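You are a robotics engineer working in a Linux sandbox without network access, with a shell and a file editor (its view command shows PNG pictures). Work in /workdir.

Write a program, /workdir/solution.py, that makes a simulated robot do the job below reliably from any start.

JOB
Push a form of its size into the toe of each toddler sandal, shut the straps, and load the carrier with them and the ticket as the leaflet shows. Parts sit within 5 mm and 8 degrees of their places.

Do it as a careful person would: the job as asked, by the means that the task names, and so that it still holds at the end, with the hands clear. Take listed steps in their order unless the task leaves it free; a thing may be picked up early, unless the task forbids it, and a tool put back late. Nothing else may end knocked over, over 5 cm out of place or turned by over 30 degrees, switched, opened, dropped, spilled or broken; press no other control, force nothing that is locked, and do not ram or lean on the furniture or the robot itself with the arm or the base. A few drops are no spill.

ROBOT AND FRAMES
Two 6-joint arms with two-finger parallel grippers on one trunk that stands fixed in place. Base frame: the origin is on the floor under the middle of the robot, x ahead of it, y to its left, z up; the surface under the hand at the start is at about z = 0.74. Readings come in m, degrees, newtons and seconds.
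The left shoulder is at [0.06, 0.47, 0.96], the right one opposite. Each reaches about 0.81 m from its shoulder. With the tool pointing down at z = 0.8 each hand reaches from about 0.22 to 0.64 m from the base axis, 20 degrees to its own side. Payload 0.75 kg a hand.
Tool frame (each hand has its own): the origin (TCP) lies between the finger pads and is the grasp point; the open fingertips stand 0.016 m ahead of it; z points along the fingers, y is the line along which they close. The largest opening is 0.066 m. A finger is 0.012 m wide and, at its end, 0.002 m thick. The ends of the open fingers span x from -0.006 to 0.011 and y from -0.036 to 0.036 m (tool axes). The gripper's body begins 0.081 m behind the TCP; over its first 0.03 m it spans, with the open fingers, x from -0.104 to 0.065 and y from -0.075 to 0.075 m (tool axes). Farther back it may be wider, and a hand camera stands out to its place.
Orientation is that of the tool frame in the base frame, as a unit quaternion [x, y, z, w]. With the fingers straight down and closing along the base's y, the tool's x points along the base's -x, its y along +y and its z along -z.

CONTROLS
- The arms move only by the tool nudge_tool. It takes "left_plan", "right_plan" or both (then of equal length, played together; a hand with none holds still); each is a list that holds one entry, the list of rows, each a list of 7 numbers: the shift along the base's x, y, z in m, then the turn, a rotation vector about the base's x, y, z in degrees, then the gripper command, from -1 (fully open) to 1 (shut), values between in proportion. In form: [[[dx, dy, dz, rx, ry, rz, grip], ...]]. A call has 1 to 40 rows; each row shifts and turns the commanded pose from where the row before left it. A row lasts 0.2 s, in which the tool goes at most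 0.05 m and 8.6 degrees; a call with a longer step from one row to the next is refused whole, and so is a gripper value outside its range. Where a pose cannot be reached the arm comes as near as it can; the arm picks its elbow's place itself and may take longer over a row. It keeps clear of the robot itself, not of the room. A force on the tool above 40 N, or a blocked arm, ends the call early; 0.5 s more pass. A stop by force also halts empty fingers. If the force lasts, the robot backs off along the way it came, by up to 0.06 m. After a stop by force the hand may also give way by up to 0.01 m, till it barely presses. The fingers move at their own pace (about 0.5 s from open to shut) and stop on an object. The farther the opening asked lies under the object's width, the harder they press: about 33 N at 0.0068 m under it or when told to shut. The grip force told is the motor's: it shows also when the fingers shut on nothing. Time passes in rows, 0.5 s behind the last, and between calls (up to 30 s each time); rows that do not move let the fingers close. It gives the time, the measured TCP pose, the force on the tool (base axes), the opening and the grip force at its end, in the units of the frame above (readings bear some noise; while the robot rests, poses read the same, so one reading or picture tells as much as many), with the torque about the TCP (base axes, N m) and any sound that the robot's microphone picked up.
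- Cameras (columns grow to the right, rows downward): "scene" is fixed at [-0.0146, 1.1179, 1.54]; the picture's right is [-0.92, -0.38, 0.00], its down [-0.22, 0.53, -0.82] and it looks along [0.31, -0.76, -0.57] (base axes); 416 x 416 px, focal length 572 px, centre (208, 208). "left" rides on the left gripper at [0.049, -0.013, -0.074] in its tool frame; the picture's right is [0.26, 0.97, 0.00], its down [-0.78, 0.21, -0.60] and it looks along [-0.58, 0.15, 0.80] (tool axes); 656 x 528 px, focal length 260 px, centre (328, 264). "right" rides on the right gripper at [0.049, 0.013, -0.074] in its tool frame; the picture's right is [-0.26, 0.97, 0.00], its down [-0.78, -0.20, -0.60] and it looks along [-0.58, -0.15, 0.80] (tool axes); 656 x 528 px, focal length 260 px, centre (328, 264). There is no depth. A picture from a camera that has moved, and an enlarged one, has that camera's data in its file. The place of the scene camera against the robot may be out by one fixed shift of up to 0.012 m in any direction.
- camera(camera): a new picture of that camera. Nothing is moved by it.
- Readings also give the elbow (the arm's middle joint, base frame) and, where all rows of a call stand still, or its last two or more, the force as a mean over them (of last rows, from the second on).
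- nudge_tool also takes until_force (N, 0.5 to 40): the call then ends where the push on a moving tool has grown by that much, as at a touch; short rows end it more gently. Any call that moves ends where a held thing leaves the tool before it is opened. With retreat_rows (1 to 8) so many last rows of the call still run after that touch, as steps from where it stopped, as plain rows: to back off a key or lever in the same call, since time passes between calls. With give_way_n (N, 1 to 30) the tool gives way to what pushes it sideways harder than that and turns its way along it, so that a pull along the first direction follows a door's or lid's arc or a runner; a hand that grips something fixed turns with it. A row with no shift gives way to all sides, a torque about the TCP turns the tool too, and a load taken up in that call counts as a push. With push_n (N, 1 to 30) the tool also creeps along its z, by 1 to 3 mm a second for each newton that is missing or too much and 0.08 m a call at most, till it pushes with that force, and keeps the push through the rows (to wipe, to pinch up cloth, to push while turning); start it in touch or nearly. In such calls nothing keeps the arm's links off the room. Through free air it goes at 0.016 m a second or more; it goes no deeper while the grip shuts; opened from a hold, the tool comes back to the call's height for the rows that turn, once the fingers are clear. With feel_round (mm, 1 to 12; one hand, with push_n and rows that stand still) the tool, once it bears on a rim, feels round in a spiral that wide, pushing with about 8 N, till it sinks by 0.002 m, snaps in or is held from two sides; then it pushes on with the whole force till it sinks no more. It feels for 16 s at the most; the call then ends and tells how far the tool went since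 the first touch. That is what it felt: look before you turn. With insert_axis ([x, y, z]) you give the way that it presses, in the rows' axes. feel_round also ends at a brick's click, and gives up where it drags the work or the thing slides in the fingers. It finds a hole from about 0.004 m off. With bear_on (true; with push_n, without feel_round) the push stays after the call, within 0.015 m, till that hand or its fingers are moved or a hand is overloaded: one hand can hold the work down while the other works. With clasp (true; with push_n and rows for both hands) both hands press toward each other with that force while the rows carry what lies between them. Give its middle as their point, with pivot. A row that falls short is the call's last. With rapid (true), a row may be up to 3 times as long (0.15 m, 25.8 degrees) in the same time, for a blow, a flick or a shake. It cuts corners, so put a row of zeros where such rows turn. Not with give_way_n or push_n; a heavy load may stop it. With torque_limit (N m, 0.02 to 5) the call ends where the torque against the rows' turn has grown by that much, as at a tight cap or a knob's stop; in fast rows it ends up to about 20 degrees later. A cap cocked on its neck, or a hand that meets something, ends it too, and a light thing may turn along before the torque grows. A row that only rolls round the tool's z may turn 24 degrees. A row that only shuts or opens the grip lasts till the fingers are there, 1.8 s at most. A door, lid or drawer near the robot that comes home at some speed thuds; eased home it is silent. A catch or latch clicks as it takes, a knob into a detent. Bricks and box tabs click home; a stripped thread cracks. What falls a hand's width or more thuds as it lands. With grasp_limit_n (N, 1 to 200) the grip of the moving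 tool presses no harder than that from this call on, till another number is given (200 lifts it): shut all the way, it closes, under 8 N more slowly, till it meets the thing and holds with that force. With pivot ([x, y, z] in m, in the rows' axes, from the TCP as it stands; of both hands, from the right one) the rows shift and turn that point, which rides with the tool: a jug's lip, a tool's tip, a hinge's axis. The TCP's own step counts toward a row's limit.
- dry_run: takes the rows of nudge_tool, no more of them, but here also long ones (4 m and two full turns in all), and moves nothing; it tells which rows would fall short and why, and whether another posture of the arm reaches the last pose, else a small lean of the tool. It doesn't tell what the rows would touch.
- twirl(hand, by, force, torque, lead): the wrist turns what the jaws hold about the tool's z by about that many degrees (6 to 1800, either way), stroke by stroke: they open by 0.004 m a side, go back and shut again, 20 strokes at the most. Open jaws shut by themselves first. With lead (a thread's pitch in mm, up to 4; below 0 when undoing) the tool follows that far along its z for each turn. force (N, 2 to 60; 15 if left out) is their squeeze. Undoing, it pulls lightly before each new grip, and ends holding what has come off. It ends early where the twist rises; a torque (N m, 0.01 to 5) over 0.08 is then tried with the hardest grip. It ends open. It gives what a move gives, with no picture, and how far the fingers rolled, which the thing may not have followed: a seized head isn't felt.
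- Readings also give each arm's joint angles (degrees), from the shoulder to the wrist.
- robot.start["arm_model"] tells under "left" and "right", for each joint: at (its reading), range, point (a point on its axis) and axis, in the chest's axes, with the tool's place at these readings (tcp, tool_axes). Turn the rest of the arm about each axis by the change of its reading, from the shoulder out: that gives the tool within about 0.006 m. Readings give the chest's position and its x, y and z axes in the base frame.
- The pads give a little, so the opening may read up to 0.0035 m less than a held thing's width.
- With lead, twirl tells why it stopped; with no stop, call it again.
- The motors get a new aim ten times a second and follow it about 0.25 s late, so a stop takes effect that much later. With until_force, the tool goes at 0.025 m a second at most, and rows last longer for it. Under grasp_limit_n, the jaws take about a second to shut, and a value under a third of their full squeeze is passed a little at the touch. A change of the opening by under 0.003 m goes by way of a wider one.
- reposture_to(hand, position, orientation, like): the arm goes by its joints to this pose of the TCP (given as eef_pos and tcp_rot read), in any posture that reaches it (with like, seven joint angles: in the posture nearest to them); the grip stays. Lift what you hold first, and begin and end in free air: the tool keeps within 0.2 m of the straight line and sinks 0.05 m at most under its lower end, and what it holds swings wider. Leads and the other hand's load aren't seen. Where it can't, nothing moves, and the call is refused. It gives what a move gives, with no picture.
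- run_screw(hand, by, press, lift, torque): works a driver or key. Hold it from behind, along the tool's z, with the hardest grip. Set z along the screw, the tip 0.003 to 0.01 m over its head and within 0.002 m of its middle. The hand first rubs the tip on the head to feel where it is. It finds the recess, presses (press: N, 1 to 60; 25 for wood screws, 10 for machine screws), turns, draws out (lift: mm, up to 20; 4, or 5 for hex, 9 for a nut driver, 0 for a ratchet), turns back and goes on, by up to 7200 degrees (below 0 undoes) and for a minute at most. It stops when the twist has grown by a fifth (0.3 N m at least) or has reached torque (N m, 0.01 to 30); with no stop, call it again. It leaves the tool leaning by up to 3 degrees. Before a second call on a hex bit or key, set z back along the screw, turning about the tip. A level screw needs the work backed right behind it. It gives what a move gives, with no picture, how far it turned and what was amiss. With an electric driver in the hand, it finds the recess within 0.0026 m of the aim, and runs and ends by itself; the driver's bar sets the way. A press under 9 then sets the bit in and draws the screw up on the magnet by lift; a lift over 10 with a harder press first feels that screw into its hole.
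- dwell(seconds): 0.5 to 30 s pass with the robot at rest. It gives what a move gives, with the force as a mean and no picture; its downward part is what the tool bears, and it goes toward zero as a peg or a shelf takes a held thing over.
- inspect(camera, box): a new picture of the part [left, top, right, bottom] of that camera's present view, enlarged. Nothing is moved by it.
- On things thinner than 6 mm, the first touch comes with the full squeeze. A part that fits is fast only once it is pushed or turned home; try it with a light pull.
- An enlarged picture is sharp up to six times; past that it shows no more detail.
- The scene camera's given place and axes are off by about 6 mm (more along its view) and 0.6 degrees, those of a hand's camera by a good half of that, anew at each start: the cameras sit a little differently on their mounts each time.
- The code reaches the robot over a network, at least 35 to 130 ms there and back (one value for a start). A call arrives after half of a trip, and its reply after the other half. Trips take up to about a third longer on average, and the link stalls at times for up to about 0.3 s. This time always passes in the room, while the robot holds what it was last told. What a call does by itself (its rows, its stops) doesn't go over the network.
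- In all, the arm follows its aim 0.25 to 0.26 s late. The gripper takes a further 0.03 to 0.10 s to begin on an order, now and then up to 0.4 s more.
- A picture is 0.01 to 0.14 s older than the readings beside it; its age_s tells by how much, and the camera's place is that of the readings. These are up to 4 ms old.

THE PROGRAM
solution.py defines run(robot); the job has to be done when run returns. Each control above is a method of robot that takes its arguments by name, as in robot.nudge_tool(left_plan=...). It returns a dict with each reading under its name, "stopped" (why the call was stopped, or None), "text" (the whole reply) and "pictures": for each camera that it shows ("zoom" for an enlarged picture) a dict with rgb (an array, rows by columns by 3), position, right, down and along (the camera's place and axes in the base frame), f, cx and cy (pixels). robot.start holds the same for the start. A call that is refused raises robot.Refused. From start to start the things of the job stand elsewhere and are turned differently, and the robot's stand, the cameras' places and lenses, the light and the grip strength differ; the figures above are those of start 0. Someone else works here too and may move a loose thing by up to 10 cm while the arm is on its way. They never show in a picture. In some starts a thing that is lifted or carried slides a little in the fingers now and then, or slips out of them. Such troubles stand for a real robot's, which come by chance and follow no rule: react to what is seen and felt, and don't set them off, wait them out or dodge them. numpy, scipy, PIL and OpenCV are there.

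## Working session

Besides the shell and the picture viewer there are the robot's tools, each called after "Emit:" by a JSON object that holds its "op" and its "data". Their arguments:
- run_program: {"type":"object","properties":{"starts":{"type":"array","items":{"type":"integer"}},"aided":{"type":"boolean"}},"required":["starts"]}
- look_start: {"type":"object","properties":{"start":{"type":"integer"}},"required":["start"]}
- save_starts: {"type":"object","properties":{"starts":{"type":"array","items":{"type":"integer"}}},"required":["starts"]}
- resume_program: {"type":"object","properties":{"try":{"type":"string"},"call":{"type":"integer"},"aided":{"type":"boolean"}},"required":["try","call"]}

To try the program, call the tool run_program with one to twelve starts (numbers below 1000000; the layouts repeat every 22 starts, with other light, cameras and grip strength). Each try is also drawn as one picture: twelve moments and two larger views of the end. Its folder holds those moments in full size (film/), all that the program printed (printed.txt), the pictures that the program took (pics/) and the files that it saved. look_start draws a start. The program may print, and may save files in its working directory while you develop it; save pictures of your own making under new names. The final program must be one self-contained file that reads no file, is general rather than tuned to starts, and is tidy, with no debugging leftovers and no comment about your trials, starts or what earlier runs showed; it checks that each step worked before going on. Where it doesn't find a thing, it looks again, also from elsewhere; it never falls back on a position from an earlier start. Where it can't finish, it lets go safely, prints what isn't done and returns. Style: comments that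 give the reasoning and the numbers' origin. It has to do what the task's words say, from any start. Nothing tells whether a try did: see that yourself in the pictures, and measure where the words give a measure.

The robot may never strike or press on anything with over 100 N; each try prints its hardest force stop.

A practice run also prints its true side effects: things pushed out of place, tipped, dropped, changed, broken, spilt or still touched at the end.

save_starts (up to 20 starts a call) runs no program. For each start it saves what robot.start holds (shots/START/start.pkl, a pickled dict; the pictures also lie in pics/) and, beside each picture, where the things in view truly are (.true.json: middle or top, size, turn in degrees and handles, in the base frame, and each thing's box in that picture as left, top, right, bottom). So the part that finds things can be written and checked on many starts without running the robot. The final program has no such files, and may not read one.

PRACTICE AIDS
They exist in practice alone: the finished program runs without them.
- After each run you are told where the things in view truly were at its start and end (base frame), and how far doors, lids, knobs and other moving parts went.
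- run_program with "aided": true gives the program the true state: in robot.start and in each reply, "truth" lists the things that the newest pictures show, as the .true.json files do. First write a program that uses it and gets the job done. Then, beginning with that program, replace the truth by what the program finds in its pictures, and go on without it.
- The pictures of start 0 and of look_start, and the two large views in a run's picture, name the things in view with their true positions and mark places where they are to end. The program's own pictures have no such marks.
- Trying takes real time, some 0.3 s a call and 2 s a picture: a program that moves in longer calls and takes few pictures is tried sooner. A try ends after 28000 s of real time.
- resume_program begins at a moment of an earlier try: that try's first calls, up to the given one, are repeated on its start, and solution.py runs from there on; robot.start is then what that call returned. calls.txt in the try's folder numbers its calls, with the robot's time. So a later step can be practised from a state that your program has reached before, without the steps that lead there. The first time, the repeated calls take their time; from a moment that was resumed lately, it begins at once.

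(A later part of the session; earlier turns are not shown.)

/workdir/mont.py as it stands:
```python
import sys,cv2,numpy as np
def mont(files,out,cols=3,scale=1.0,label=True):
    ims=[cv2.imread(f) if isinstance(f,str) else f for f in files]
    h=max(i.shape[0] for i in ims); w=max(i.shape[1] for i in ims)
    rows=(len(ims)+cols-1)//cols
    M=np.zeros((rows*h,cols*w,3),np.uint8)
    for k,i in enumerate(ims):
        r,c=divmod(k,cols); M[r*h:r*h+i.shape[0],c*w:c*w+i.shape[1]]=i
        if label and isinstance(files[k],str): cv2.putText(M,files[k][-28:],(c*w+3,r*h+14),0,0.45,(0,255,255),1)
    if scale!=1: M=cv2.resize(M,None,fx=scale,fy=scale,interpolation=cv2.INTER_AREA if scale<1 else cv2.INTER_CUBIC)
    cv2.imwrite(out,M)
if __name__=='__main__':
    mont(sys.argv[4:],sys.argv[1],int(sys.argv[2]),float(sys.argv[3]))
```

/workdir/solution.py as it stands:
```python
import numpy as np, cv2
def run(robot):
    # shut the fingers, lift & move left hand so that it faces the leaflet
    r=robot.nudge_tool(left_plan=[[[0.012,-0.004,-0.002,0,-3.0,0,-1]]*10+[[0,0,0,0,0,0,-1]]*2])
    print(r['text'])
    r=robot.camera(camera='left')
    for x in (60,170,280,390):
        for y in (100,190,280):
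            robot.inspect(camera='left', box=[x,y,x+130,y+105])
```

```bash
cd /workdir; mkdir -p dev; cat > dev/base0.py <<'E'
import numpy as np, cv2, pickle
from scipy.spatial.transform import Rotation as Rot
np.set_printoptions(precision=4,suppress=True,linewidth=160)
D=np.pi/180
def rx(a): c,s=np.cos(a),np.sin(a); return np.array([[1,0,0],[0,c,-s],[0,s,c]])
def ry(a): c,s=np.cos(a),np.sin(a); return np.array([[c,0,s],[0,1,0],[-s,0,c]])
def rz(a): c,s=np.cos(a),np.sin(a); return np.array([[c,-s,0],[s,c,0],[0,0,1]])
def rv(R): return Rot.from_matrix(R).as_rotvec()
def wrap(a): return (a+np.pi)%(2*np.pi)-np.pi
UP,BEND,FORE,HAND=0.30585,11.227*D,0.3,0.1997
SH={'left':np.array([.06,.47,.96]),'right':np.array([.06,-.47,.96])}
SG={'left':-1,'right':1}
LO=np.array([-175,-104,2,-175,-105,-175])*D; HI=np.array([175,70,178,175,126,175])*D
def fk(h,q):
    s=SG[h]; A=rz(s*q[0])
    e=SH[h]+A@ry(q[1]+BEND)[:,2]*UP
    F=A@ry(q[1]+q[2]); w=e+F[:,2]*FORE
    R=F@rz(s*q[3])@ry(q[4])@rz(s*q[5])
    return w+R[:,2]*HAND,R
def ik(h,p,R):
    s=SG[h]; w=p-R[:,2]*HAND-SH[h]
    d=np.linalg.norm(w); c=(d*d-UP*UP-FORE*FORE)/(2*UP*FORE)
    if abs(c)>1: return None
    k=np.arccos(c); az=np.arctan2(w[1],w[0])
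    q1=np.arctan2(np.hypot(w[0],w[1]),w[2])-np.arctan2(FORE*np.sin(k),UP+FORE*np.cos(k))-BEND
    q2=k+BEND
    M=(rz(az)@ry(q1+q2)).T@R
    q=np.array([s*az,q1,q2,s*np.arctan2(M[1,2],M[0,2]),np.arccos(np.clip(M[2,2],-1,1)),s*np.arctan2(M[2,1],-M[2,0])])
    return q if np.all(q>LO) and np.all(q<HI) else None
def tool(yaw,tilt=0,side=0):
    "yaw: direction the camera looks (tool -x); tilt: fingers lean that way"
    return rz(yaw*D)@rx(side*D)@ry((180-tilt)*D)
class Bot:
    def __init__(s,robot):
        s.r=robot; s.last=robot.start; s.log=[]
        s.cmd={h:s.pose(h) for h in SH}
        s.g={h:-1. for h in SH}
    def pose(s,h): return np.array(s.last[h+'_eef_pos']),Rot.from_quat(s.last[h+'_tcp_rot']).as_matrix()
    def q(s,h): return np.array(s.last[h+'_joint angles'])[[0,1,3,4,5,6]]*D
    def send(s,h,poses,**kw):
        rows=[]; p0,R0=s.cmd[h]
        for p,R in poses:
            rows.append([*map(float,p-p0),*map(float,rv(R@R0.T)/D),s.g[h]]); p0,R0=p,R
        for i in range(0,len(rows),40):
            s.last=s.r.nudge_tool(**{h+'_plan':[rows[i:i+40]]},**kw)
            if s.last['stopped']: print('STOP',s.last['stopped']); break
        s.cmd[h]=(p0,R0)
        return s.last
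    def line(s,h,p,R=None,step=0.04,turn=8,hold=1,**kw):
        p0,R0=s.cmd[h]; R=R0 if R is None else R; p=np.array(p,float); w=rv(R@R0.T)
        n=int(max(1,np.ceil(np.linalg.norm(p-p0)/step),np.ceil(np.linalg.norm(w)/D/turn)))
        return s.send(h,[(p0+(p-p0)*i/n,Rot.from_rotvec(w*i/n).as_matrix()@R0) for i in range(1,n+1)]+[(p,R)]*hold,**kw)
    def joint(s,h,p,R,hold=1):
        q0=ik(h,*s.cmd[h]); q1=ik(h,np.array(p,float),R)
        if q1 is None: print('no ik',p); return None
        for n in range(1,200):
            P=[fk(h,q0+(q1-q0)*i/n) for i in range(n+1)]
            if all(np.linalg.norm(a[0]-b[0])<.045 and np.linalg.norm(rv(a[1]@b[1].T))<8*D for a,b in zip(P,P[1:])): break
        return s.send(h,P[1:]+[P[-1]]*hold)
    def grip(s,h,g,n=3,**kw):
        s.g[h]=float(g); return s.send(h,[s.cmd[h]]*n,**kw)
    def shot(s,cam,box=None,tag=''):
        r=s.r.camera(camera=cam) if box is None else s.r.inspect(camera=cam,box=box)
        s.last=r
        s.log.append(dict(tag=tag,cam=cam,box=box,cmd=dict(s.cmd),**{k:v for k,v in r.items() if k!='pictures'},pic=r['pictures'][cam if box is None else 'zoom']))
        return s.log[-1]['pic']
    def save(s): pickle.dump(s.log,open('log.pkl','wb'))
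    def show(s,h,tag=''):
        p,R=s.pose(h); c=s.cmd[h]
        print(tag,h,'p',p,'err mm',((p-c[0])*1e3).round(1),'deg',(rv(R@c[1].T)/D).round(1),'F',s.last[h+'_force'],'op',s.last[h+'_opening'],s.last[h+'_gripper_force'],s.last.get('sound',''))
    def true(s,name):
        return [t for t in s.last.get('truth',s.r.start['truth']) if t['name']==name]
E
cat > dev/e1.py <<'E'
def run(robot):
    b=Bot(robot)
    C=np.array(b.true('sandal carrier')[0]['centre'])
    rng=np.random.default_rng(1)
    for h in ('left','right'):
        p,R=fk(h,b.q(h)); print('fk',p-b.pose(h)[0],rv(R@b.pose(h)[1].T)/D)
    # does the command persist?
    for i in range(4):
        b.line('left',b.cmd['left'][0]+[0.0,0,0]); b.show('left','hold')
    for i in range(6):
        b.line('left',b.cmd['left'][0]+[0.002,0,0]); b.show('left','+2x')
    for i in range(6):
        b.line('left',b.cmd['left'][0]+[-0.002,0,0]); b.show('left','-2x')
    b.joint('right',[.25,-.47,1.0],tool(0))
    for h in ('left','right'):
        s=-SG[h]; n=0
        while n<22:
            yaw=rng.uniform(-130,130); tilt=rng.uniform(-25,35); side=rng.uniform(-25,25)
            R=tool(yaw,tilt,side)
            dist=rng.uniform(.15,.3)
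            a=R@np.array([-np.sin(15*D),0,np.cos(15*D)])
            p=C+[rng.uniform(-.03,.03),rng.uniform(-.1,.1),0]-a*dist-R@[.03,0,0]
            q=ik(h,p,R)
            if q is None or q[2]<30*D or q[4]<20*D or p[2]<.89 or p[0]>.56 or abs(q[5])>160*D or abs(q[3])>80*D: continue
            b.line(h,b.cmd[h][0]*[1,1,0]+[0,0,max(b.cmd[h][0][2],.92)])
            b.joint(h,p,R,hold=2); n+=1
            b.show(h); pp,RR=fk(h,b.q(h)); print('    fk',((pp-b.pose(h)[0])*1e3).round(1),(rv(RR@b.pose(h)[1].T)/D).round(2),(q/D).round(0),((b.q(h)-q)/D).round(1))
            b.shot(h)
        b.joint(h,[.25,.47*s,1.0],tool(0))
    b.save()
E
cat dev/base0.py dev/e1.py > solution.py
```

```text
(no output)
```

Emit:
{"op": "run_program", "data": {"starts": [8], "aided": true}}

```text
start 8: the program ran to its end; ended at 210 s after 151 calls; force stops 0; side effects: none; picture: runs/006_start8/film.png
truly, at the start (base frame, m): sandal carrier middle [0.529, 0.026, 0.754], turned -88.0 degrees; pink left toddler sandal middle [0.36, -0.358, 0.77], turned -102.0 degrees; large toe form middle [0.312, 0.182, 0.757], turned -159.0 degrees; pink right toddler sandal middle [0.604, 0.385, 0.77], turned 19.0 degrees; large toe form middle [0.344, -0.052, 0.757], turned 15.0 degrees; yellow left toddler sandal middle [0.529, -0.352, 0.767], turned 17.0 degrees; small toe form middle [0.311, 0.048, 0.756], turned 176.0 degrees; yellow right toddler sandal middle [0.408, 0.395, 0.767], turned -174.0 degrees; small toe form middle [0.359, -0.205, 0.756], turned 21.0 degrees; lot ticket middle [0.689, -0.251, 0.785], turned -125.0 degrees; pink left toddler sandal strap middle [0.362, -0.424, 0.797], turned to 95.1 degrees (shut 0.0, open 125.0); yellow left toddler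 sandal strap middle [0.58, -0.322, 0.791], turned to 95.0 degrees (shut 0.0, open 125.0); yellow right toddler sandal strap middle [0.465, 0.387, 0.79], turned to 95.1 degrees (shut 0.0, open 125.0)
truly, at the end (base frame, m): sandal carrier middle [0.529, 0.026, 0.754], turned -88.0 degrees; pink left toddler sandal middle [0.36, -0.358, 0.77], turned -102.0 degrees; large toe form middle [0.312, 0.182, 0.757], turned -159.0 degrees; pink right toddler sandal middle [0.604, 0.385, 0.77], turned 19.0 degrees; large toe form middle [0.344, -0.052, 0.757], turned 15.0 degrees; yellow left toddler sandal middle [0.529, -0.352, 0.767], turned 17.0 degrees; small toe form middle [0.311, 0.048, 0.756], turned 176.0 degrees; yellow right toddler sandal middle [0.408, 0.395, 0.767], turned -174.0 degrees; small toe form middle [0.359, -0.205, 0.756], turned 21.0 degrees; lot ticket middle [0.689, -0.251, 0.785], turned -125.0 degrees; pink left toddler sandal strap middle [0.362, -0.424, 0.797], turned to 95.1 degrees (shut 0.0, open 125.0); yellow right toddler sandal strap middle [0.465, 0.387, 0.79], turned to 95.1 degrees (shut 0.0, open 125.0); pink right toddler sandal strap middle [0.539, 0.378, 0.796], turned to 95.1 degrees (shut 0.0, open 125.0); yellow left toddler sandal strap middle [0.58, -0.322, 0.791], turned to 95.0 degrees (shut 0.0, open 125.0)
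truly, parts that move: pink left toddler sandal strap turns from 0 (shut) to 125 (open) degrees: 95.1 at the start, 95.1 to 95.1 on the way, 95.1 at the end; yellow left toddler sandal strap turns from 0 (shut) to 125 (open) degrees: 95 at the start, 95 to 95 on the way, 95 at the end; yellow right toddler sandal strap turns from 0 (shut) to 125 (open) degrees: 95.1 at the start, 95.1 to 95.1 on the way, 95.1 at the end; pink right toddler sandal strap turns from 0 (shut) to 125 (open) degrees: 95.1 at the start, 95.1 to 95.1 on the way, 95.1 at the end
0.1 ] [49. 45. 33. -5. 88. 85.] [ 0.4 -0.3  0.4 -0.8  0.  -0.1]
 right p [ 0.5082 -0.1328  0.9042] err mm [ -2.2  -0.6 -21. ] deg [-1.2  3.2  0. ] F [17.3, 11.4, -1.7] op 0.066 0.1 
    fk [ 0.1 -0.3 -0.5] [0.01 0.04 0.05] [ 32.  41.  54.  14.  79. -49.] [-0.2  3.2 -1.8  0.6  2.   0.2]
 right p [ 0.5492 -0.109   0.9382] err mm [-2.5 -1.4 -2. ] deg [0.2 1.  0.4] F [-23.4, -10.6, -3.1] op 0.066 0.1 
    fk [ 0.2 -0.5  0.5] [-0.1  -0.    0.02] [ 25.  54.  34.  38.  86. -45.] [-0.2  0.1  0.2  0.5  0.8 -0.1]
 right p [ 0.469  -0.0069  0.8804] err mm [ -3.2  -2.4 -24.6] deg [-1.   1.5  0.3] F [15.5, 14.2, -2.5] op 0.066 0.0 
    fk [-0.4 -0.2 -0.1] [-0.09  0.15  0.1 ] [46. 40. 64. 11. 49. 28.] [-0.1  1.8  1.1  1.  -0.8 -1.1]
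 right p [0.4603 0.0191 0.9532] err mm [-1.8 -1.1 -1. ] deg [ 0.2  0.2 -0. ] F [-15.3, -19.4, -4.7] op 0.066 0.1 
    fk [-0.2 -0.2 -0.4] [-0.09 -0.02  0.03] [50. 48. 38.  2. 73. 38.] [-0.  -0.9  2.   0.2 -1.  -0. ]
 right p [ 0.5113 -0.1361  0.8738] err mm [ -4.9  -0.6 -20.4] deg [-0.6  2.8  0.2] F [17.1, 9.7, -1.7] op 0.066 0.1 
    fk [ 0.  -0.3 -0.2] [ 0.07  0.03 -0.1 ] [ 30.  38.  68.  22.  62. -13.] [-0.1  2.2  0.   0.9  0.7 -0.3]
 right p [0.4692 0.0239 0.9285] err mm [-2.2 -3.9 -1.6] deg [-1.6  0.3 -0.4] F [-11.1, -14.2, -0.8] op 0.066 0.0 
    fk [ 0.   0.4 -0.1] [ 0.03 -0.16  0.12] [ 50.  44.  53.   2.  55. 136.] [ 0.3 -0.1  0.  -1.3  1.3  0.8]
 right p [ 0.445  -0.1687  0.9355] err mm [ -2.3   1.1 -12.5] deg [-0.5  2.3  0.5] F [10.7, 8.8, -1.7] op 0.066 0.1 
    fk [-0.1 -0.6 -0.4] [-0.05  0.14 -0.05] [ 35.  11. 103.  11.  36. -21.] [-0.3  1.7 -0.4  1.6  1.2 -1.4]
 right p [ 0.4898 -0.0104  0.9837] err mm [ 0.8 -2.7 -0.6] deg [-0.7 -0.4 -0.5] F [-18.2, -15.3, -5.7] op 0.066 0.1 
    fk [ 0.1 -0.2  0. ] [0.01 0.03 0.02] [40. 46. 39. 23. 74. 84.] [ 0.  -0.5  0.8 -0.9 -0.3  0.3]
 right p [ 0.4541 -0.0442  0.9443] err mm [ -1.1  -0.4 -21.7] deg [-1.   2.2  0.2] F [3.8, 4.5, -3.6] op 0.066 0.1 
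    fk [-0.4  0.1 -0. ] [-0.13  0.03  0.17] [ 41.  30.  71.  24.  56. -13.] [-0.2  2.2  0.1  0.8  0.4 -0.6]
 right p [ 0.5288 -0.1294  0.9123] err mm [-1.7 -0.7 -1. ] deg [0.5 1.8 0.1] F [-17.6, -10.4, -2.3] op 0.066 0.1 
    fk [ 0.1 -0.7  0.2] [-0.05  0.    0.01] [ 32.  43.  54.  11.  74. -44.] [-0.5  0.6 -1.   1.4  1.7 -0.4]
 right p [0.3583 0.0199 0.9388] err mm [-0.8 -1.5 -0.3] deg [-0.1  0.3  0.9] F [-7.8, -23.0, -3.5] op 0.066 0.0 
    fk [-0.1 -0.1  0.2] [ 0.07  0.01 -0.04] [ 70.  54.  32. -34.  97.  53.] [-0.  -1.5  2.8  0.3 -1.5 -0.1]
```

```bash
cd /workdir; ls runs/006_start8; head -60 runs/006_start8/printed.txt | cut -c1-170; python3 mont.py tmp/m.png 4 0.6 $(ls runs/006_start8/pics/*_left.png | sed -n 2,13p)
```

```text
calls.txt
film
film.png
log.pkl
pics
printed.txt
solution.py
fk [ 0.0001 -0.0001  0.0004] [-0.0819  0.0074 -0.0997]
fk [-0.0001 -0.     -0.    ] [0.011  0.0796 0.0806]
hold left p [0.27   0.1067 1.0724] err mm [0.2 0.2 0. ] deg [ 0.  -0.1 -0. ] F [1.1, -0.9, 0.1] op 0.0657 0.0 
hold left p [0.27   0.1067 1.0723] err mm [ 0.2  0.2 -0.1] deg [ 0.  -0.1 -0. ] F [0.0, -0.4, -0.3] op 0.0657 0.0 
hold left p [0.2699 0.1067 1.0723] err mm [ 0.1  0.2 -0.1] deg [ 0.  -0.1 -0. ] F [0.4, -1.3, 0.6] op 0.0657 0.0 
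hold left p [0.2699 0.1067 1.0723] err mm [ 0.1  0.2 -0.1] deg [ 0.  -0.1 -0. ] F [0.6, -1.4, -0.5] op 0.0657 0.1 
+2x left p [0.2701 0.1068 1.0724] err mm [-1.7  0.3  0. ] deg [-0.  -0.1 -0.1] F [-4.8, 7.3, -5.9] op 0.0657 0.0 
+2x left p [0.2722 0.1072 1.0745] err mm [-1.6  0.7  2.1] deg [-0.1 -0.2 -0.1] F [-8.1, 12.6, -9.5] op 0.0657 0.1 
+2x left p [0.273  0.1077 1.075 ] err mm [-2.8  1.2  2.6] deg [-0.1 -0.2 -0.1] F [-8.4, 12.5, -9.5] op 0.0657 0.1 
+2x left p [0.2752 0.1076 1.0755] err mm [-2.6  1.1  3.1] deg [-0.2 -0.2 -0.1] F [-9.0, 13.3, -9.2] op 0.0657 0.2 
+2x left p [0.2771 0.1084 1.0752] err mm [-2.7  1.9  2.8] deg [-0.2 -0.2 -0. ] F [-8.8, 13.0, -8.4] op 0.0657 0.1 
+2x left p [0.2796 0.1083 1.0755] err mm [-2.2  1.8  3.1] deg [-0.2 -0.2 -0. ] F [-8.5, 13.3, -9.3] op 0.0657 0.0 
-2x left p [0.2797 0.1082 1.0756] err mm [-0.1  1.7  3.2] deg [-0.2 -0.2 -0. ] F [-2.7, 5.7, -1.1] op 0.0657 0.1 
-2x left p [0.2791 0.1076 1.0754] err mm [1.3 1.1 3. ] deg [-0.2 -0.2 -0. ] F [2.8, -1.8, 3.7] op 0.0657 0.1 
-2x left p [0.2772 0.1065 1.0752] err mm [1.4 0.  2.8] deg [-0.2 -0.2 -0.1] F [1.5, -1.3, 1.6] op 0.0657 0.0 
-2x left p [0.2756 0.1059 1.075 ] err mm [ 1.8 -0.6  2.6] deg [-0.1 -0.2 -0.1] F [5.0, -7.3, 6.5] op 0.0657 0.1 
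-2x left p [0.2733 0.1056 1.0733] err mm [ 1.5 -0.9  0.9] deg [ 0.2 -0.1 -0.1] F [6.9, -9.1, 7.2] op 0.0657 0.1 
-2x left p [0.2715 0.1053 1.071 ] err mm [ 1.7 -1.2 -1.4] deg [ 0.5  0.  -0.1] F [7.2, -10.3, 6.4] op 0.0657 0.0 
 left p [0.3269 0.0691 0.9478] err mm [  0.9   2.9 -11.1] deg [ 1.6  0.2 -0.1] F [6.9, -14.8, -0.4] op 0.0657 0.0 
    fk [0.1 0.2 0.3] [-0.04  0.   -0.02] [ 66.  11. 103. -36.  44.  96.] [-0.1  1.   0.5 -0.5  0.  -0. ]
 left p [0.4505 0.1059 0.9383] err mm [-3.8  3.8  2.2] deg [-0.3  0.8 -0.4] F [-13.2, 9.3, -1.7] op 0.0657 0.1 
    fk [0.2 0.1 0.8] [-0.01 -0.15 -0.07] [ 39.  25.  83.  14.  52. -10.] [-0.4 -0.9  0.9  1.1  0.6 -1.2]
 left p [0.4897 0.1068 0.9355] err mm [-1.4  3.8 -0.3] deg [-0.3  1.8  0.2] F [-19.3, 21.7, -5.9] op 0.0657 0.1 
    fk [-0.   0.4 -0.1] [ 0.08  0.01 -0.12] [ 46.  51.  35. -16.  96. -32.] [-0.7 -0.  -0.1  1.4  1.1 -0.8]
 left p [0.479  0.2283 0.9592] err mm [ -0.3  -1.  -12.1] deg [ 0.9  3.2 -0.6] F [16.6, -5.8, 1.2] op 0.0657 0.0 
    fk [ 0.2  0.4 -0.3] [0.07 0.07 0.02] [ 22.  15.  91.  23.  59. -81.] [-0.1  2.6 -2.  -0.   2.8  0.4]
 left p [0.4092 0.1115 0.9995] err mm [ -1.1   1.8 -11.3] deg [ 0.5  2.2 -0.7] F [-5.5, 6.0, -6.3] op 0.0657 0.1 
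    fk [0.4 0.1 0.4] [-0.07 -0.02  0.08] [ 49.  16.  80.  -8.  65. -25.] [-0.7  0.9  0.2  1.8  0.4 -1.7]
 left p [ 0.422  -0.0292  0.9512] err mm [-1.3  3.6 -0.9] deg [ 0.7 -0.6  0.3] F [-11.8, 19.9, -4.6] op 0.0657 0.0 
    fk [-0.3 -0.3  0. ] [ 0.02 -0.02 -0.16] [ 58.  46.  43. -11.  73. 109.] [ 0.3 -0.9  1.9 -1.1 -0.6  0.5]
 left p [ 0.397  -0.0074  0.9525] err mm [ -0.2   0.8 -20.8] deg [ 1.3  1.  -0. ] F [12.4, -20.5, 1.3] op 0.0657 0.1 
    fk [-0.2  0.   0.1] [-0.06  0.05 -0.02] [ 60.  34.  59. -16.  68.  67.] [-0.1  1.4  1.2  0.2 -1.   0.1]
 left p [0.4592 0.0729 0.931 ] err mm [-2.8  1.4  1.3] deg [ 0.3 -0.2 -0.8] F [-17.0, 19.9, -5.0] op 0.0657 0.0 
    fk [ 0.  -0.6  0.2] [-0.1  -0.01  0.03] [ 51.  47.  43. -17.  89.  83.] [ 0.3 -1.2  1.9 -0.3 -0.9 -0.3]
 left p [0.4731 0.1229 0.885 ] err mm [ -4.    1.  -15.1] deg [ 1.   2.8 -0.8] F [9.0, -5.5, -4.6] op 0.0657 0.1 
    fk [0.3 0.4 0.2] [-0.02  0.03  0.01] [ 35.  23.  97.  30.  30. -70.] [-0.4  1.8 -0.7  0.6  2.2 -0.6]
 left p [0.481  0.1425 0.9257] err mm [-4.2  2.7  0.5] deg [-0.4  0.7 -0.3] F [-15.2, 7.1, -1.2] op 0.0657 0.1 
    fk [-0.4 -0.1 -0.2] [ 0.05  0.02 -0.1 ] [ 29.  27.  83.  31.  54. -17.] [-0.3 -0.6  1.1  0.9  0.4 -0.9]
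 left p [0.4651 0.1165 0.9797] err mm [-1.2  2.8 -0. ] deg [0.5 2.  0.7] F [-16.2, 17.0, -6.9] op 0.0657 0.1 
    fk [-0.2 -0.1 -0.3] [ 0.06  0.03 -0.05] [ 47.  35.  54. -16.  86. -73.] [-0.5  1.  -1.9  1.1  2.7 -0.5]
 left p [0.4418 0.0221 0.9117] err mm [ -1.1   2.8 -20.3] deg [ 1.   1.6 -0.3] F [14.4, -15.1, 0.0] op 0.0657 0.1 
    fk [ 0.   0.  -0.4] [ 0.03  0.05 -0.05] [47. 35. 66.  8. 57. 29.] [-0.4  1.6  0.8  0.9 -0.4 -1. ]
 left p [0.4527 0.0593 1.0009] err mm [  0.7  -3.1 -17.3] deg [2.1 0.8 0.3] F [13.3, -15.3, 1.9] op 0.0657 0.0 
    fk [-0.1  0.3 -0.1] [ 0.07  0.02 -0.07] [ 45.  23.  72.   5.  57. 124.] [ 0.6  2.1 -0.8 -1.5  0.6  1.1]
 left p [0.4144 0.1394 0.9697] err mm [  1.    1.7 -11.8] deg [1.  0.8 0.7] F [11.1, -11.4, 0.6] op 0.0657 0.1 
    fk [-0.1  0.   0.1] [ 0.03  0.05 -0.14] [ 47.  10.  96. -11.  49.  89.] [-0.1  1.3  0.2 -0.3  0.   0.5]
 left p [0.4827 0.0863 0.9656] err mm [-1.9  1.4  0.7] deg [-0.5  1.5 -0.1] F [-19.9, 17.9, -7.1] op 0.0657 0.1 
    fk [-0.4 -0.3 -0.1] [ 0.04 -0.01 -0.13] [ 42.  42.  45.  -1.  85. -16.] [-0.4  0.1 -0.4  1.4  1.1 -0.6]
 left p [0.4497 0.113  0.9107] err mm [ -0.8   3.4 -14.9] deg [ 0.9  2.6 -0.4] F [13.4, -14.1, -0.3] op 0.0657 0.0 
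    fk [ 0.4  0.  -0.1] [ 0.12 -0.01 -0.05] [ 47.  29.  76. -14.  63.  -8.] [-0.7  1.8 -0.6  1.7  1.  -2. ]
 left p [0.5354 0.1391 0.9904] err mm [-1.1  1.5 -0.2] deg [-0.5  1.7 -0.2] F [-26.4, 12.6, -7.7] op 0.0657 0.0 
    fk [ 0.3  0.6 -0.1] [0.09 0.02 0.02] [ 27.  45.  36.  23.  91. -43.] [-0.5  1.2 -2.1  1.2  2.2  0.4]
 left p [0.4956 0.1329 0.9641] err mm [-0.5  4.1  2.2] deg [-0.4  1.6  0.1] F [-21.4, 17.6, -7.3] op 0.0657 0.0 
    fk [-0.2  0.   0.3] [-0.04  0.11  0.05] [ 39.  48.  33.  -4. 100. -38.] [-0.8  0.5 -1.5  1.4  2.  -0.5]
 left p [0.4158 0.0238 1.0014] err mm [  1.4  -1.1 -20.5] deg [ 1.2  1.4 -0.3] F [16.6, -22.9, 7.3] op 0.0657 0.0 
    fk [ 0.1  0.1 -0. ] [-0.05  0.04 -0.1 ] [54. 37. 44. -6. 86. 48.] [-0.3  1.6  0.9  0.6 -0.8 -0.5]
 left p [0.513  0.095  0.9352] err mm [-2.5  0.7 -0.3] deg [ 1.4 -0.2 -0.3] F [-7.4, 6.1, 0.2] op 0.0657 0.1 
    fk [-0.1 -0.5 -0.1] [-0.07  0.04 -0.02] [ 42.  48.  39.  -9.  85. 125.] [ 0.5  0.2 -0.2 -1.   0.8 -0. ]
 left p [0.4923 0.2365 0.927 ] err mm [ -1.9   0.3 -12. ] deg [-0.2  2.7 -0.6] F [14.8, -4.0, -1.3] op 0.0657 0.0 
    fk [ 0.   0.4 -0.1] [ 0.07  0.03 -0.01] [ 17.  18.  97.  37.  51. -55.] [-0.5  2.  -0.8  0.6  2.  -0.4]
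```

View /workdir/tmp/m.png

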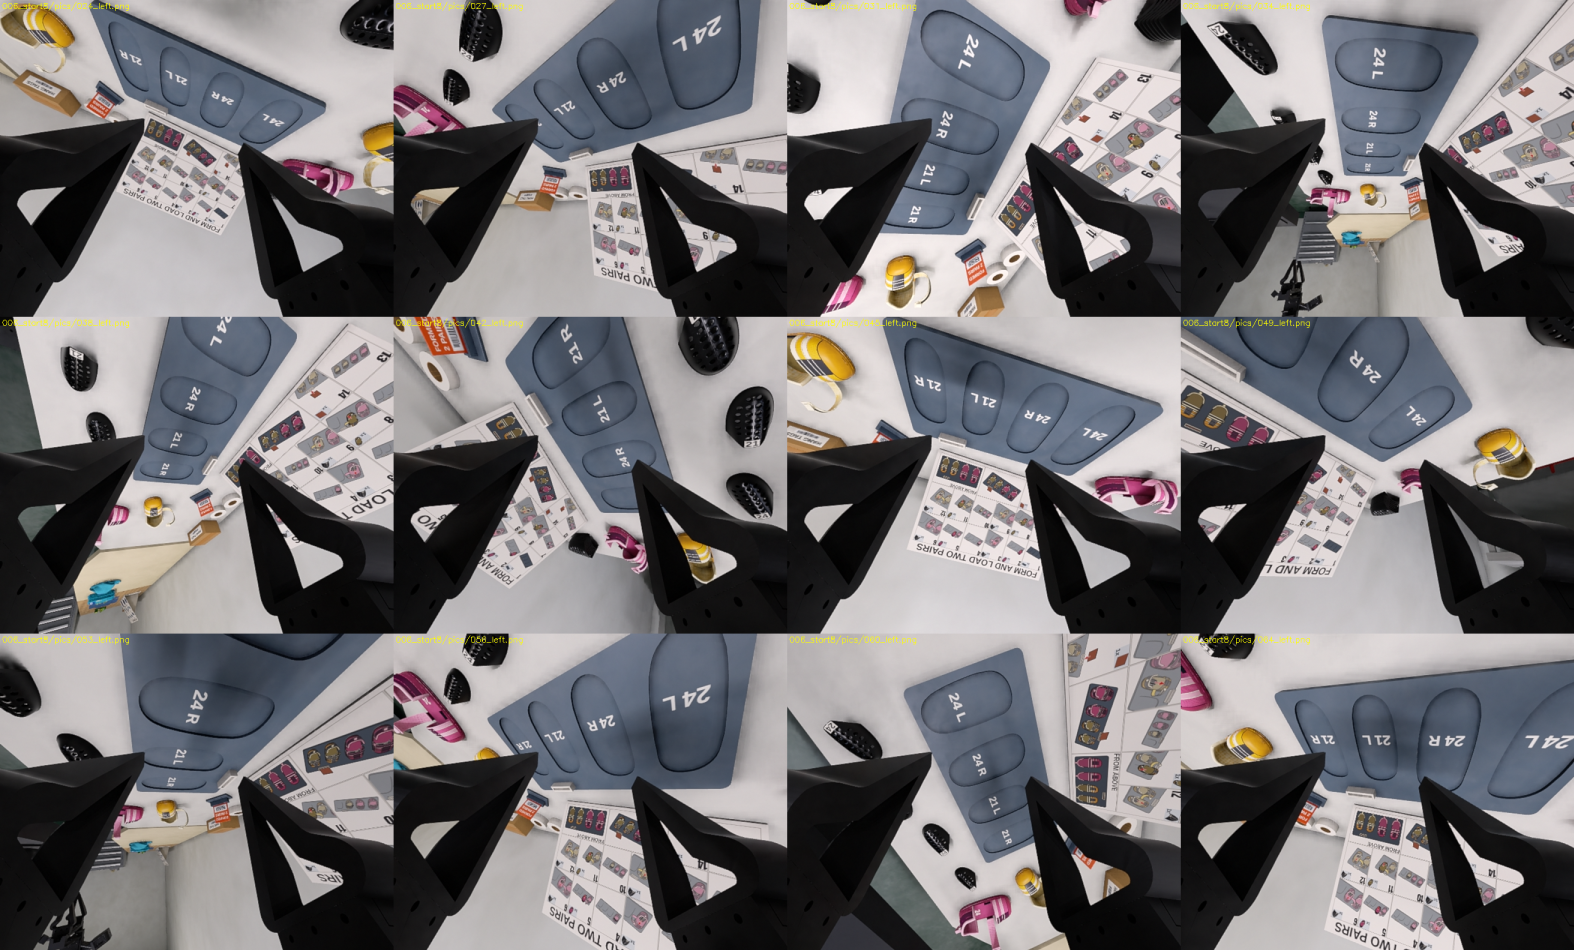

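```bash
cd /workdir; cat > dev/ba.py <<'E'
import sys; sys.path.insert(0,'/workdir/dev')
from base0 import *
from scipy.optimize import least_squares
from scipy.sparse import lil_matrix
def camR(p): 
    R=np.c_[p['right'],p['down'],p['along']]; u,_,v=np.linalg.svd(R); return u@v
def proj(P,pos,R,p): X=(P-pos)@R; return X[...,:2]/X[...,2:]*p['f']+[p['cx'],p['cy']]
def rect(p,pos,R,C,yaw,z,res=0.0005,w=.5,h=.3):
    u,v=np.meshgrid(np.arange(-w/2,w/2,res),np.arange(h/2,-h/2,-res))
    P=np.stack([u,v,0*u],-1)@rz(yaw).T+[C[0],C[1],z]
    uv=proj(P,pos,R,p).astype(np.float32)-0.5
    return cv2.remap(p['rgb'],uv[...,0],uv[...,1],cv2.INTER_CUBIC)
def rrect(a,b,r,n=8):
    out=[]
    for k,(sx,sy) in enumerate([(1,1),(-1,1),(-1,-1),(1,-1)]):
        t=(k+np.linspace(0,1,n))*np.pi/2
        out.append(np.c_[sx*(a-r)+r*np.cos(t),sy*(b-r)+r*np.sin(t)])
    return np.vstack(out)
def resample(P,step):
    Q=np.vstack([P,P[:1]]); s=np.r_[0,np.cumsum(np.linalg.norm(np.diff(Q,axis=0),axis=1))]
    t=np.arange(0,s[-1],step); return np.stack([np.interp(t,s,Q[:,k]) for k in range(P.shape[1])],1)
def samp(img,uv): 
    uv=uv.astype(np.float32)-0.5
    return cv2.remap(img,uv[...,0],uv[...,1],cv2.INTER_LINEAR,borderMode=cv2.BORDER_CONSTANT,borderValue=(np.nan,)*4)
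def fit_plate(p,C,yaw,T=0.010,x0=None):
    O=resample(rrect(.21,.108,.012),.006); N=np.roll(O,-1,0)-np.roll(O,1,0); N/=np.linalg.norm(N,axis=1)[:,None]
    Tn=np.c_[N,0*N[:,0]]@rz(yaw).T; Nn=np.c_[N[:,1],-N[:,0],0*N[:,0]]@rz(yaw).T
    P0=np.c_[O,0*O[:,0]]@rz(yaw).T+[C[0],C[1],.74]
    img=p['rgb'].astype(np.float32); g=img.mean(2)
    blue=cv2.GaussianBlur((img[...,2]-img[...,0])/(g+20),(0,0),.8)
    R0=camR(p); x=np.zeros(6) if x0 is None else x0
    def pose(x): return p['position']+x[:3],Rot.from_rotvec(x[3:]).as_matrix()@R0
    for rad in (40,25,12,6,4,3):
        pos,R=pose(x)
        P=P0.copy(); P[:,2]+=np.where(((pos-P)*Nn).sum(1)>0,0,T)
        ok=((P-pos)@R)[:,2]>.03
        uv=proj(P,pos,R,p); t=proj(P+Tn*1e-3,pos,R,p)-uv; t/=np.linalg.norm(t,axis=1)[:,None]
        n=np.c_[t[:,1],-t[:,0]]; n*=np.sign((n*(proj(P+Nn*1e-3,pos,R,p)-uv)).sum(1))[:,None]
        s=np.arange(-rad-3,rad+3.1,.5); S=uv[:,None]+s[None,:,None]*n[:,None]
        G=samp(g,S);B=samp(blue,S)
        gr=G[:,7:-5]-G[:,5:-7]
        good=(B[:,:-12]>.15)&(B[:,12:]<.1)&(G[:,12:]>110)
        sc=np.nan_to_num(np.where(good,gr,0)); k=sc.argmax(1); i=np.arange(len(k))
        ok&=(sc[i,k]>15)&(k>1)&(k<sc.shape[1]-2); k=np.clip(k,1,sc.shape[1]-2)
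        a,b,c=gr[i,k-1],gr[i,k],gr[i,k+1]; d=s[6:-6][k]+.5*np.clip(.5*(a-c)/(a-2*b+c-1e-9),-1,1)
        ok&=np.isfinite(d)
        U=(uv+d[:,None]*n)[ok]; n=n[ok]; Pk=P[ok]
        f=lambda x: np.r_[((proj(Pk,*pose(x),p)-U)*n).sum(1),x[:3]/.03*rad/6,x[3:]/.1*rad/6]
        r=least_squares(f,x,loss='cauchy',f_scale=rad/6); x=r.x
    return pose(x),len(U),np.median(abs(r.fun[:-6]))
if __name__=='__main__':
    L=pickle.load(open('runs/006_start8/log.pkl','rb'))
    C=[.529,.026];yaw=-88*D; ims=[]
    for i,l in enumerate(L):
        (pos,R),n,e=fit_plate(l['pic'],C,yaw)
        l['est']=(pos,R)
        print(i,n,round(e,2),((pos-l['pic']['position'])*1e3).round(1),(rv(R@camR(l['pic']).T)/D).round(1))
        ims.append(rect(l['pic'],pos,R,C,yaw,.75))
    pickle.dump(L,open('tmp/L8.pkl','wb'))
    A=np.array(ims).astype(np.float32); A[A.max(-1)<30]=np.nan
    cv2.imwrite('tmp/m.png',cv2.resize(np.nanmedian(A,0)[...,::-1],None,fx=1.5,fy=1.5))
E
python3 dev/ba.py 2>&1 | awk 'NR%2==1'
```

```text
[ WARN:0@8.904] global loadsave.cpp:1063 imwrite_ Unsupported depth image for selected encoder is fallbacked to CV_8U.
1 150 0.07 [-4.4  0.9 -7.7] [ 4.3 -2.9 -3.1]
3 169 0.13 [ 0.9  0.2 -3.3] [ 4.8 -1.6 -3.1]
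5 138 0.06 [-8.  -9.3 -7.7] [ 3.6 -4.  -1.4]
7 107 0.05 [-7.1 -6.6 -7.2] [ 4.  -3.5 -1.6]
9 149 0.07 [-7.9  0.6 -9.8] [ 4.5 -2.3 -3.4]
11 117 0.11 [-7.4 -1.1 -9.9] [ 3.9 -3.5 -2.7]
13 116 0.05 [-9.  -6.9 -9. ] [ 4.1 -3.4 -3. ]
15 126 0.06 [-1.2 -0.3 -0.9] [ 4.  -3.2 -2.9]
17 152 0.07 [-2.5 -2.7  0.4] [ 4.3 -2.7 -0.7]
19 88 0.1 [ -6.2 -12.   -6.3] [ 4.4 -3.1 -1.3]
21 90 0.08 [ -4.3 -12.7  -4.4] [ 4.2 -3.2 -1.7]
23 125 0.09 [ 0.4 10.7 -6.5] [-4.2 -0.6  1.4]
25 115 0.13 [-1.6  4.  -8.6] [-2.4 -3.4  1.2]
27 123 0.07 [ 1.1  4.8 -7.9] [-2.2 -3.3  1.4]
29 118 0.08 [-3.6  8.4 -6. ] [-3.7 -1.8  1.5]
31 153 0.12 [ 3.9  3.8 -6.2] [-2.  -3.4  1. ]
33 121 0.08 [ 0.3  8.1 -5.6] [-3.7 -1.8  1.5]
35 121 0.1 [-0.6  4.9 -9.2] [-2.7 -2.5  2.3]
37 115 0.07 [ 0.7  6.1 -8.5] [-3.5 -1.6  2.3]
39 135 0.09 [ 2.9  4.6 -5.1] [-2.9 -1.5  3. ]
41 122 0.08 [-0.4  5.9 -9.2] [-3.  -2.2  2. ]
43 142 0.14 [ 4.   4.7 -3.2] [-1.4 -3.8  1.4]
```

View /workdir/tmp/m.png

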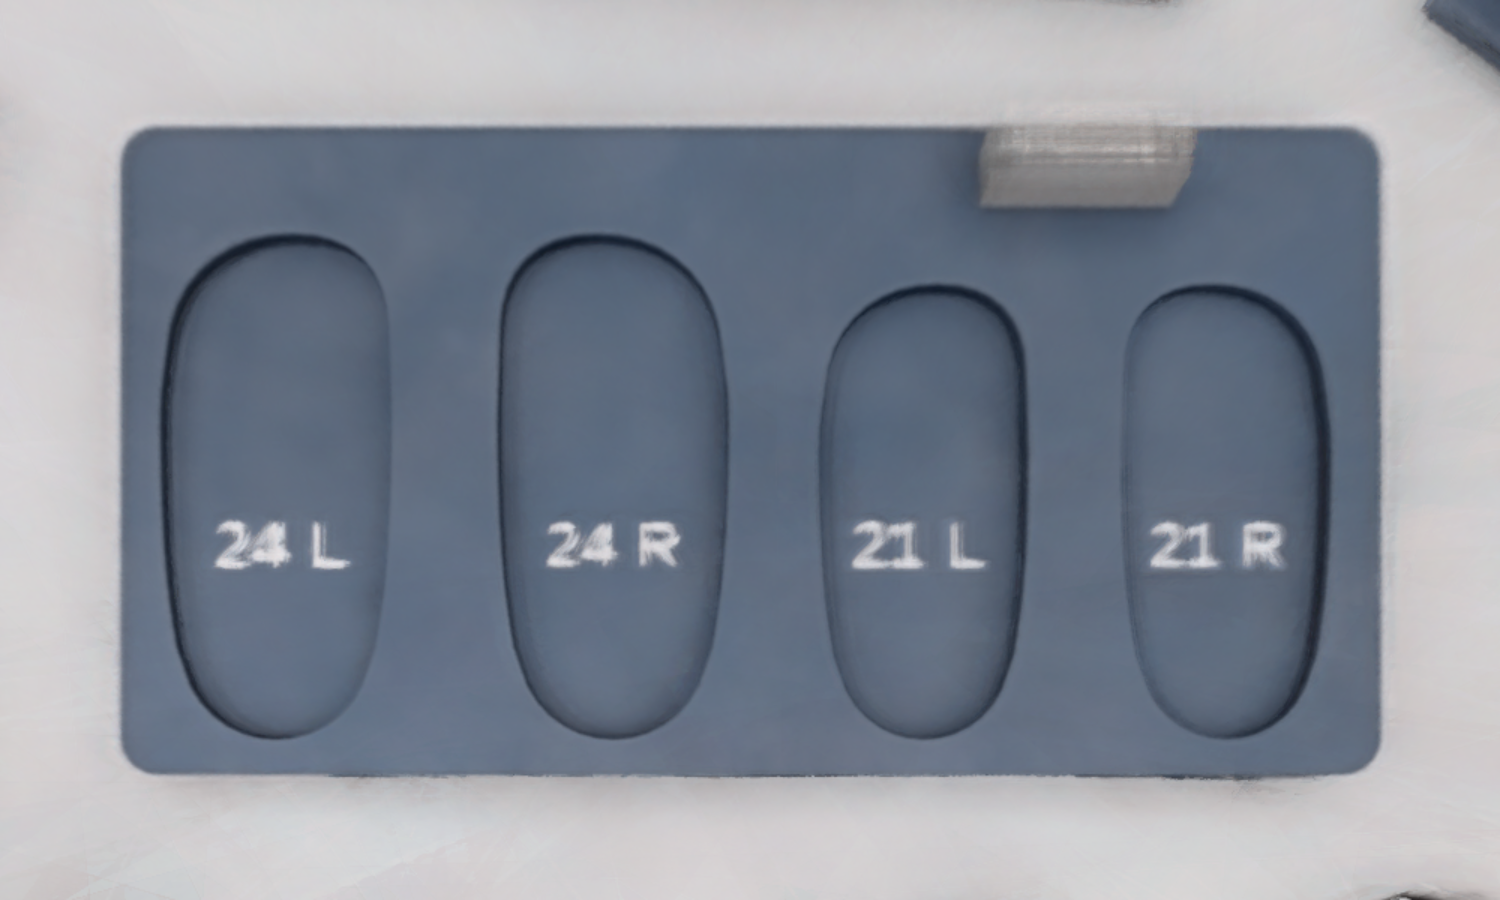

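```bash
cd /workdir; cat > dev/errm.py <<'E'
import sys; sys.path.insert(0,'/workdir/dev')
from ba import *
L=pickle.load(open('tmp/L8.pkl','rb'))
def axes(h,q):
    s=SG[h]; A=rz(s*q[0]); e=SH[h]+A@ry(q[1]+BEND)[:,2]*UP
    F=A@ry(q[1]+q[2]); w=e+F[:,2]*FORE; G=F@rz(s*q[3]); R=G@ry(q[4])@rz(s*q[5])
    return [SH[h],SH[h],e,w,w,w],[np.array([0,0,s]),A[:,1],A[:,1],s*F[:,2],G[:,1],s*R[:,2]],e,w,R
def grav(h,q,mh=0.9,ch=(-.01,0,.09)):
    P,A,e,w,R=axes(h,q)
    ms=[(1,.8,SH[h]+(e-SH[h])*.7),(2,.75,e+(w-e)*.6),(5,mh,w+R@ch)]
    return np.array([sum(np.dot(A[j],np.cross(c-P[j],[0,0,-9.81*m])) for k,m,c in ms if k>=j) for j in range(6)])
for h in ('left','right'):
    S=[l for l in L if l['cam']==h]
    Q=[];T=[];E=[];M=[]
    for l in S:
        p=np.array(l[h+'_eef_pos']);R=Rot.from_quat(l[h+'_tcp_rot']).as_matrix()
        q=np.array(l[h+'_joint angles'])[[0,1,3,4,5,6]]*D
        Q.append(q);T.append(grav(h,q));E.append(q-ik(h,*l['cmd'][h]))
        pp,RR=fk(h,q)
        M.append((R.T@(l['pic']['position']-p),R.T@camR(l['pic']),p-pp,R@RR.T))
    print(h,np.mean([m[0] for m in M],0),np.std([m[0] for m in M],0)*1e3, np.mean([m[1] for m in M],0).T, np.std([rv(m[1]@M[0][1].T)/D for m in M],0))
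    m0=np.mean([m[0] for m in M],0); R0=Rot.from_matrix([m[1] for m in M]).mean().as_matrix()
    def res(x,use):
        x=x*use; out=[]
        for l,q,t,e,m in zip(S,Q,T,E,M):
            p,R=fk(h,q+x[:6]*D+x[12:18]*D*t+x[18:24]*D*np.tanh(t/.05)+x[24:30]*D*np.tanh(e/(.3*D)))
            pos=p+R@(m0+x[6:9]*1e-3); Rc=R@Rot.from_rotvec(x[9:12]*D).as_matrix()@R0
            pos=rz(x[33]*D)@(pos-[.53,0,0])+[.53,0,0]+x[30:33]*1e-3; Rc=rz(x[33]*D)@Rc
            ep,eR=l['est']; c=np.array([.529,.026,.75])
            dR=Rc@eR.T
            out.append(np.r_[(pos+dR@(c-ep)-c)*1e3, rv(dR)/D*3])
        return np.array(out)
    for name,idx in [('offs',range(6)),('+mount',range(12)),('+sag',range(18)),('+play',range(24)),('+hyst',range(30)),('sag+base',[*range(18),30,31,32]),('all+base',range(33))]:
        use=np.zeros(34);use[list(idx)]=1
        r=least_squares(lambda x:np.r_[res(x,use).ravel(),x*.1],np.zeros(34),loss='soft_l1')
        e=res(r.x,use); print(name,'rms mm',e[:,:3].std(0).round(2),'deg',(e[:,3:].std(0)/3).round(2))
        if name in('+sag','+play','all+base'): print('    off',r.x[:6].round(2),'mnt',r.x[6:12].round(2),'sag',r.x[12:18].round(2),'\n    play',r.x[18:24].round(2),'hy',r.x[24:30].round(2),r.x[30:].round(1))
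E
python3 dev/errm.py
```

```text
Traceback (most recent call last):
  File "/workdir/dev/errm.py", line 16, in <module>
    p=np.array(l[h+'_eef_pos']);R=Rot.from_quat(l[h+'_tcp_rot']).as_matrix()
               ~^^^^^^^^^^^^^^
KeyError: 'left_eef_pos'
```

```bash
cd /workdir; python3 -c "
import pickle
L=pickle.load(open('tmp/L8.pkl','rb'))
print({k:v for k,v in L[0].items() if k not in('pic','truth','est','cmd')})"; tail -5 runs/006_start8/calls.txt
```

```text
{'tag': '', 'cam': 'left', 'box': None, 'stopped': None, 'text': 'taken', 'taken': ''}
147 201.4 s camera
148 202.5 s nudge_tool
149 205.7 s nudge_tool
150 205.8 s camera
151 210.0 s nudge_tool
```

```bash
cd /workdir; python3 - <<'E'
import sys; sys.path.insert(0,'/workdir/dev')
from ba import *
for h in ('left','right'):
    A=[];B=[];Z=[]
    for s in range(22):
        d=pickle.load(open(f'shots/{s}/start.pkl','rb')); p=d['pictures'][h]; m=d['arm_model'][h]
        R=np.array(m['tool_axes']).T; t=np.array(d[h+'_eef_pos'])
        A.append(R.T@(p['position']-t)); B.append(R.T@camR(p))
        pp,RR=fk(h,np.array(m['at'])[[0,1,3,4,5,6]]*D); Z.append(np.r_[(pp-t)*1e3,rv(RR@R.T)/D])
    print(h,np.mean(A,0)*1e3,np.std(A,0)*1e3); print(np.mean(B,0).T,np.std(B,0).max()); print(np.mean(Z,0),np.std(Z,0))
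E
```

```text
left [ 48.6905 -12.9845 -74.0977] [0.3603 0.3939 0.1493]
[[ 0.256   0.9667 -0.0001]
 [-0.7759  0.2054 -0.5965]
 [-0.5766  0.1528  0.8026]] 0.0009460561106456346
[-0.079   0.033   0.0502 -0.0008  0.0461 -0.0447] [0.1    0.0759 0.1232 0.0047 0.0046 0.0049]
right [ 48.5032  12.7957 -73.5864] [0.2901 0.2685 0.2207]
[[-0.2561  0.9667  0.    ]
 [-0.7759 -0.2055 -0.5965]
 [-0.5766 -0.1528  0.8026]] 0.001006129654005915
[-0.0798  0.0436  0.046  -0.0002  0.0473  0.046 ] [0.083  0.1338 0.1534 0.0048 0.0047 0.0037]
```

```bash
cd /workdir; python3 - <<'E'
s=open('dev/errm.py').read()
s=s.replace("""        p=np.array(l[h+'_eef_pos']);R=Rot.from_quat(l[h+'_tcp_rot']).as_matrix()
        q=np.array(l[h+'_joint angles'])[[0,1,3,4,5,6]]*D
""","""        s=SG[h]; R=camR(l['pic'])@np.array([[-.2561*s,.9667,0],[-.7759,-.2055*s,-.5965],[-.5766,-.1528*s,.8026]]); R=Rot.from_matrix(R).as_matrix()
        p=l['pic']['position']-R@[.0486,.0129*s,-.0738]; q=ik(h,p,R)
""").replace("    print(h,np.mean([m[0]","    0 and print(h,np.mean([m[0]")
open('dev/errm.py','w').write(s)
E
python3 dev/errm.py
```

```text
offs rms mm [1.89 2.85 1.19] deg [0.17 0.2  0.13]
+mount rms mm [0.56 0.74 0.7 ] deg [0.11 0.2  0.07]
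+sag rms mm [0.53 0.68 0.38] deg [0.1  0.22 0.07]
    off [ 1.55  1.65 -1.14 -4.91  0.34 -0.3 ] mnt [ 4.43 -0.59 -1.73 -0.27 -0.09 -0.1 ] sag [-0.   -0.07  0.12 -0.21 -0.32 -1.12] 
    play [0. 0. 0. 0. 0. 0.] hy [0. 0. 0. 0. 0. 0.] [0. 0. 0. 0.]
+play rms mm [0.52 0.64 0.38] deg [0.11 0.22 0.08]
    off [ 1.55  0.82 -0.57 -4.91  0.25 -0.3 ] mnt [ 4.4  -0.58 -1.77 -0.28 -0.09 -0.11] sag [ 0.   -0.07  0.12 -0.35 -0.54 -0.5 ] 
    play [-0.    0.82 -0.57  0.03  0.13 -0.05] hy [0. 0. 0. 0. 0. 0.] [0. 0. 0. 0.]
+hyst rms mm [0.54 0.6  0.35] deg [0.12 0.2  0.09]
sag+base rms mm [0.28 0.37 0.33] deg [0.08 0.12 0.07]
all+base rms mm [0.25 0.34 0.31] deg [0.08 0.11 0.07]
    off [ 0.84  0.14 -0.05 -4.97  0.31 -1.03] mnt [ 4.42  0.39 -2.51 -0.13  0.   -0.22] sag [ 0.   -0.    0.05 -0.09 -0.13 -0.26] 
    play [-0.    0.14 -0.05 -0.02 -0.04  0.01] hy [ 0.05  0.02  0.03  0.07 -0.01  0.07] [-3.3 -8.1 -3.5  0. ]
offs rms mm [2.87 2.43 1.35] deg [0.12 0.19 0.19]
+mount rms mm [0.68 0.52 0.55] deg [0.11 0.15 0.06]
+sag rms mm [0.4  0.46 0.44] deg [0.16 0.13 0.05]
    off [ 1.31  0.89 -0.13 -4.11 -0.51  0.66] mnt [-3.76  0.34  2.71 -0.19  0.12 -0.43] sag [ 0.   -0.03  0.   -0.35  0.41  2.36] 
    play [0. 0. 0. 0. 0. 0.] hy [0. 0. 0. 0. 0. 0.] [0. 0. 0. 0.]
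+play rms mm [0.39 0.42 0.46] deg [0.16 0.13 0.05]
    off [ 1.31  0.43 -0.03 -4.12 -0.52  0.66] mnt [-3.75  0.35  2.77 -0.19  0.12 -0.43] sag [-0.   -0.03 -0.02 -0.45  0.4   0.13] 
    play [-0.    0.43 -0.03  0.04  0.03  0.14] hy [0. 0. 0. 0. 0. 0.] [0. 0. 0. 0.]
+hyst rms mm [0.4  0.44 0.42] deg [0.15 0.14 0.05]
sag+base rms mm [0.27 0.28 0.33] deg [0.07 0.1  0.04]
all+base rms mm [0.25 0.28 0.29] deg [0.07 0.1  0.04]
    off [ 1.52 -0.06  0.4  -4.11 -0.56  0.75] mnt [-2.87  0.51  3.54 -0.24 -0.06 -0.3 ] sag [-0.   -0.    0.02  0.06  0.23 -0.07] 
    play [ 0.   -0.06  0.4   0.03  0.    0.03] hy [ 0.01  0.    0.04 -0.03 -0.01  0.01] [4.6 1.1 0.1 0. ]
```

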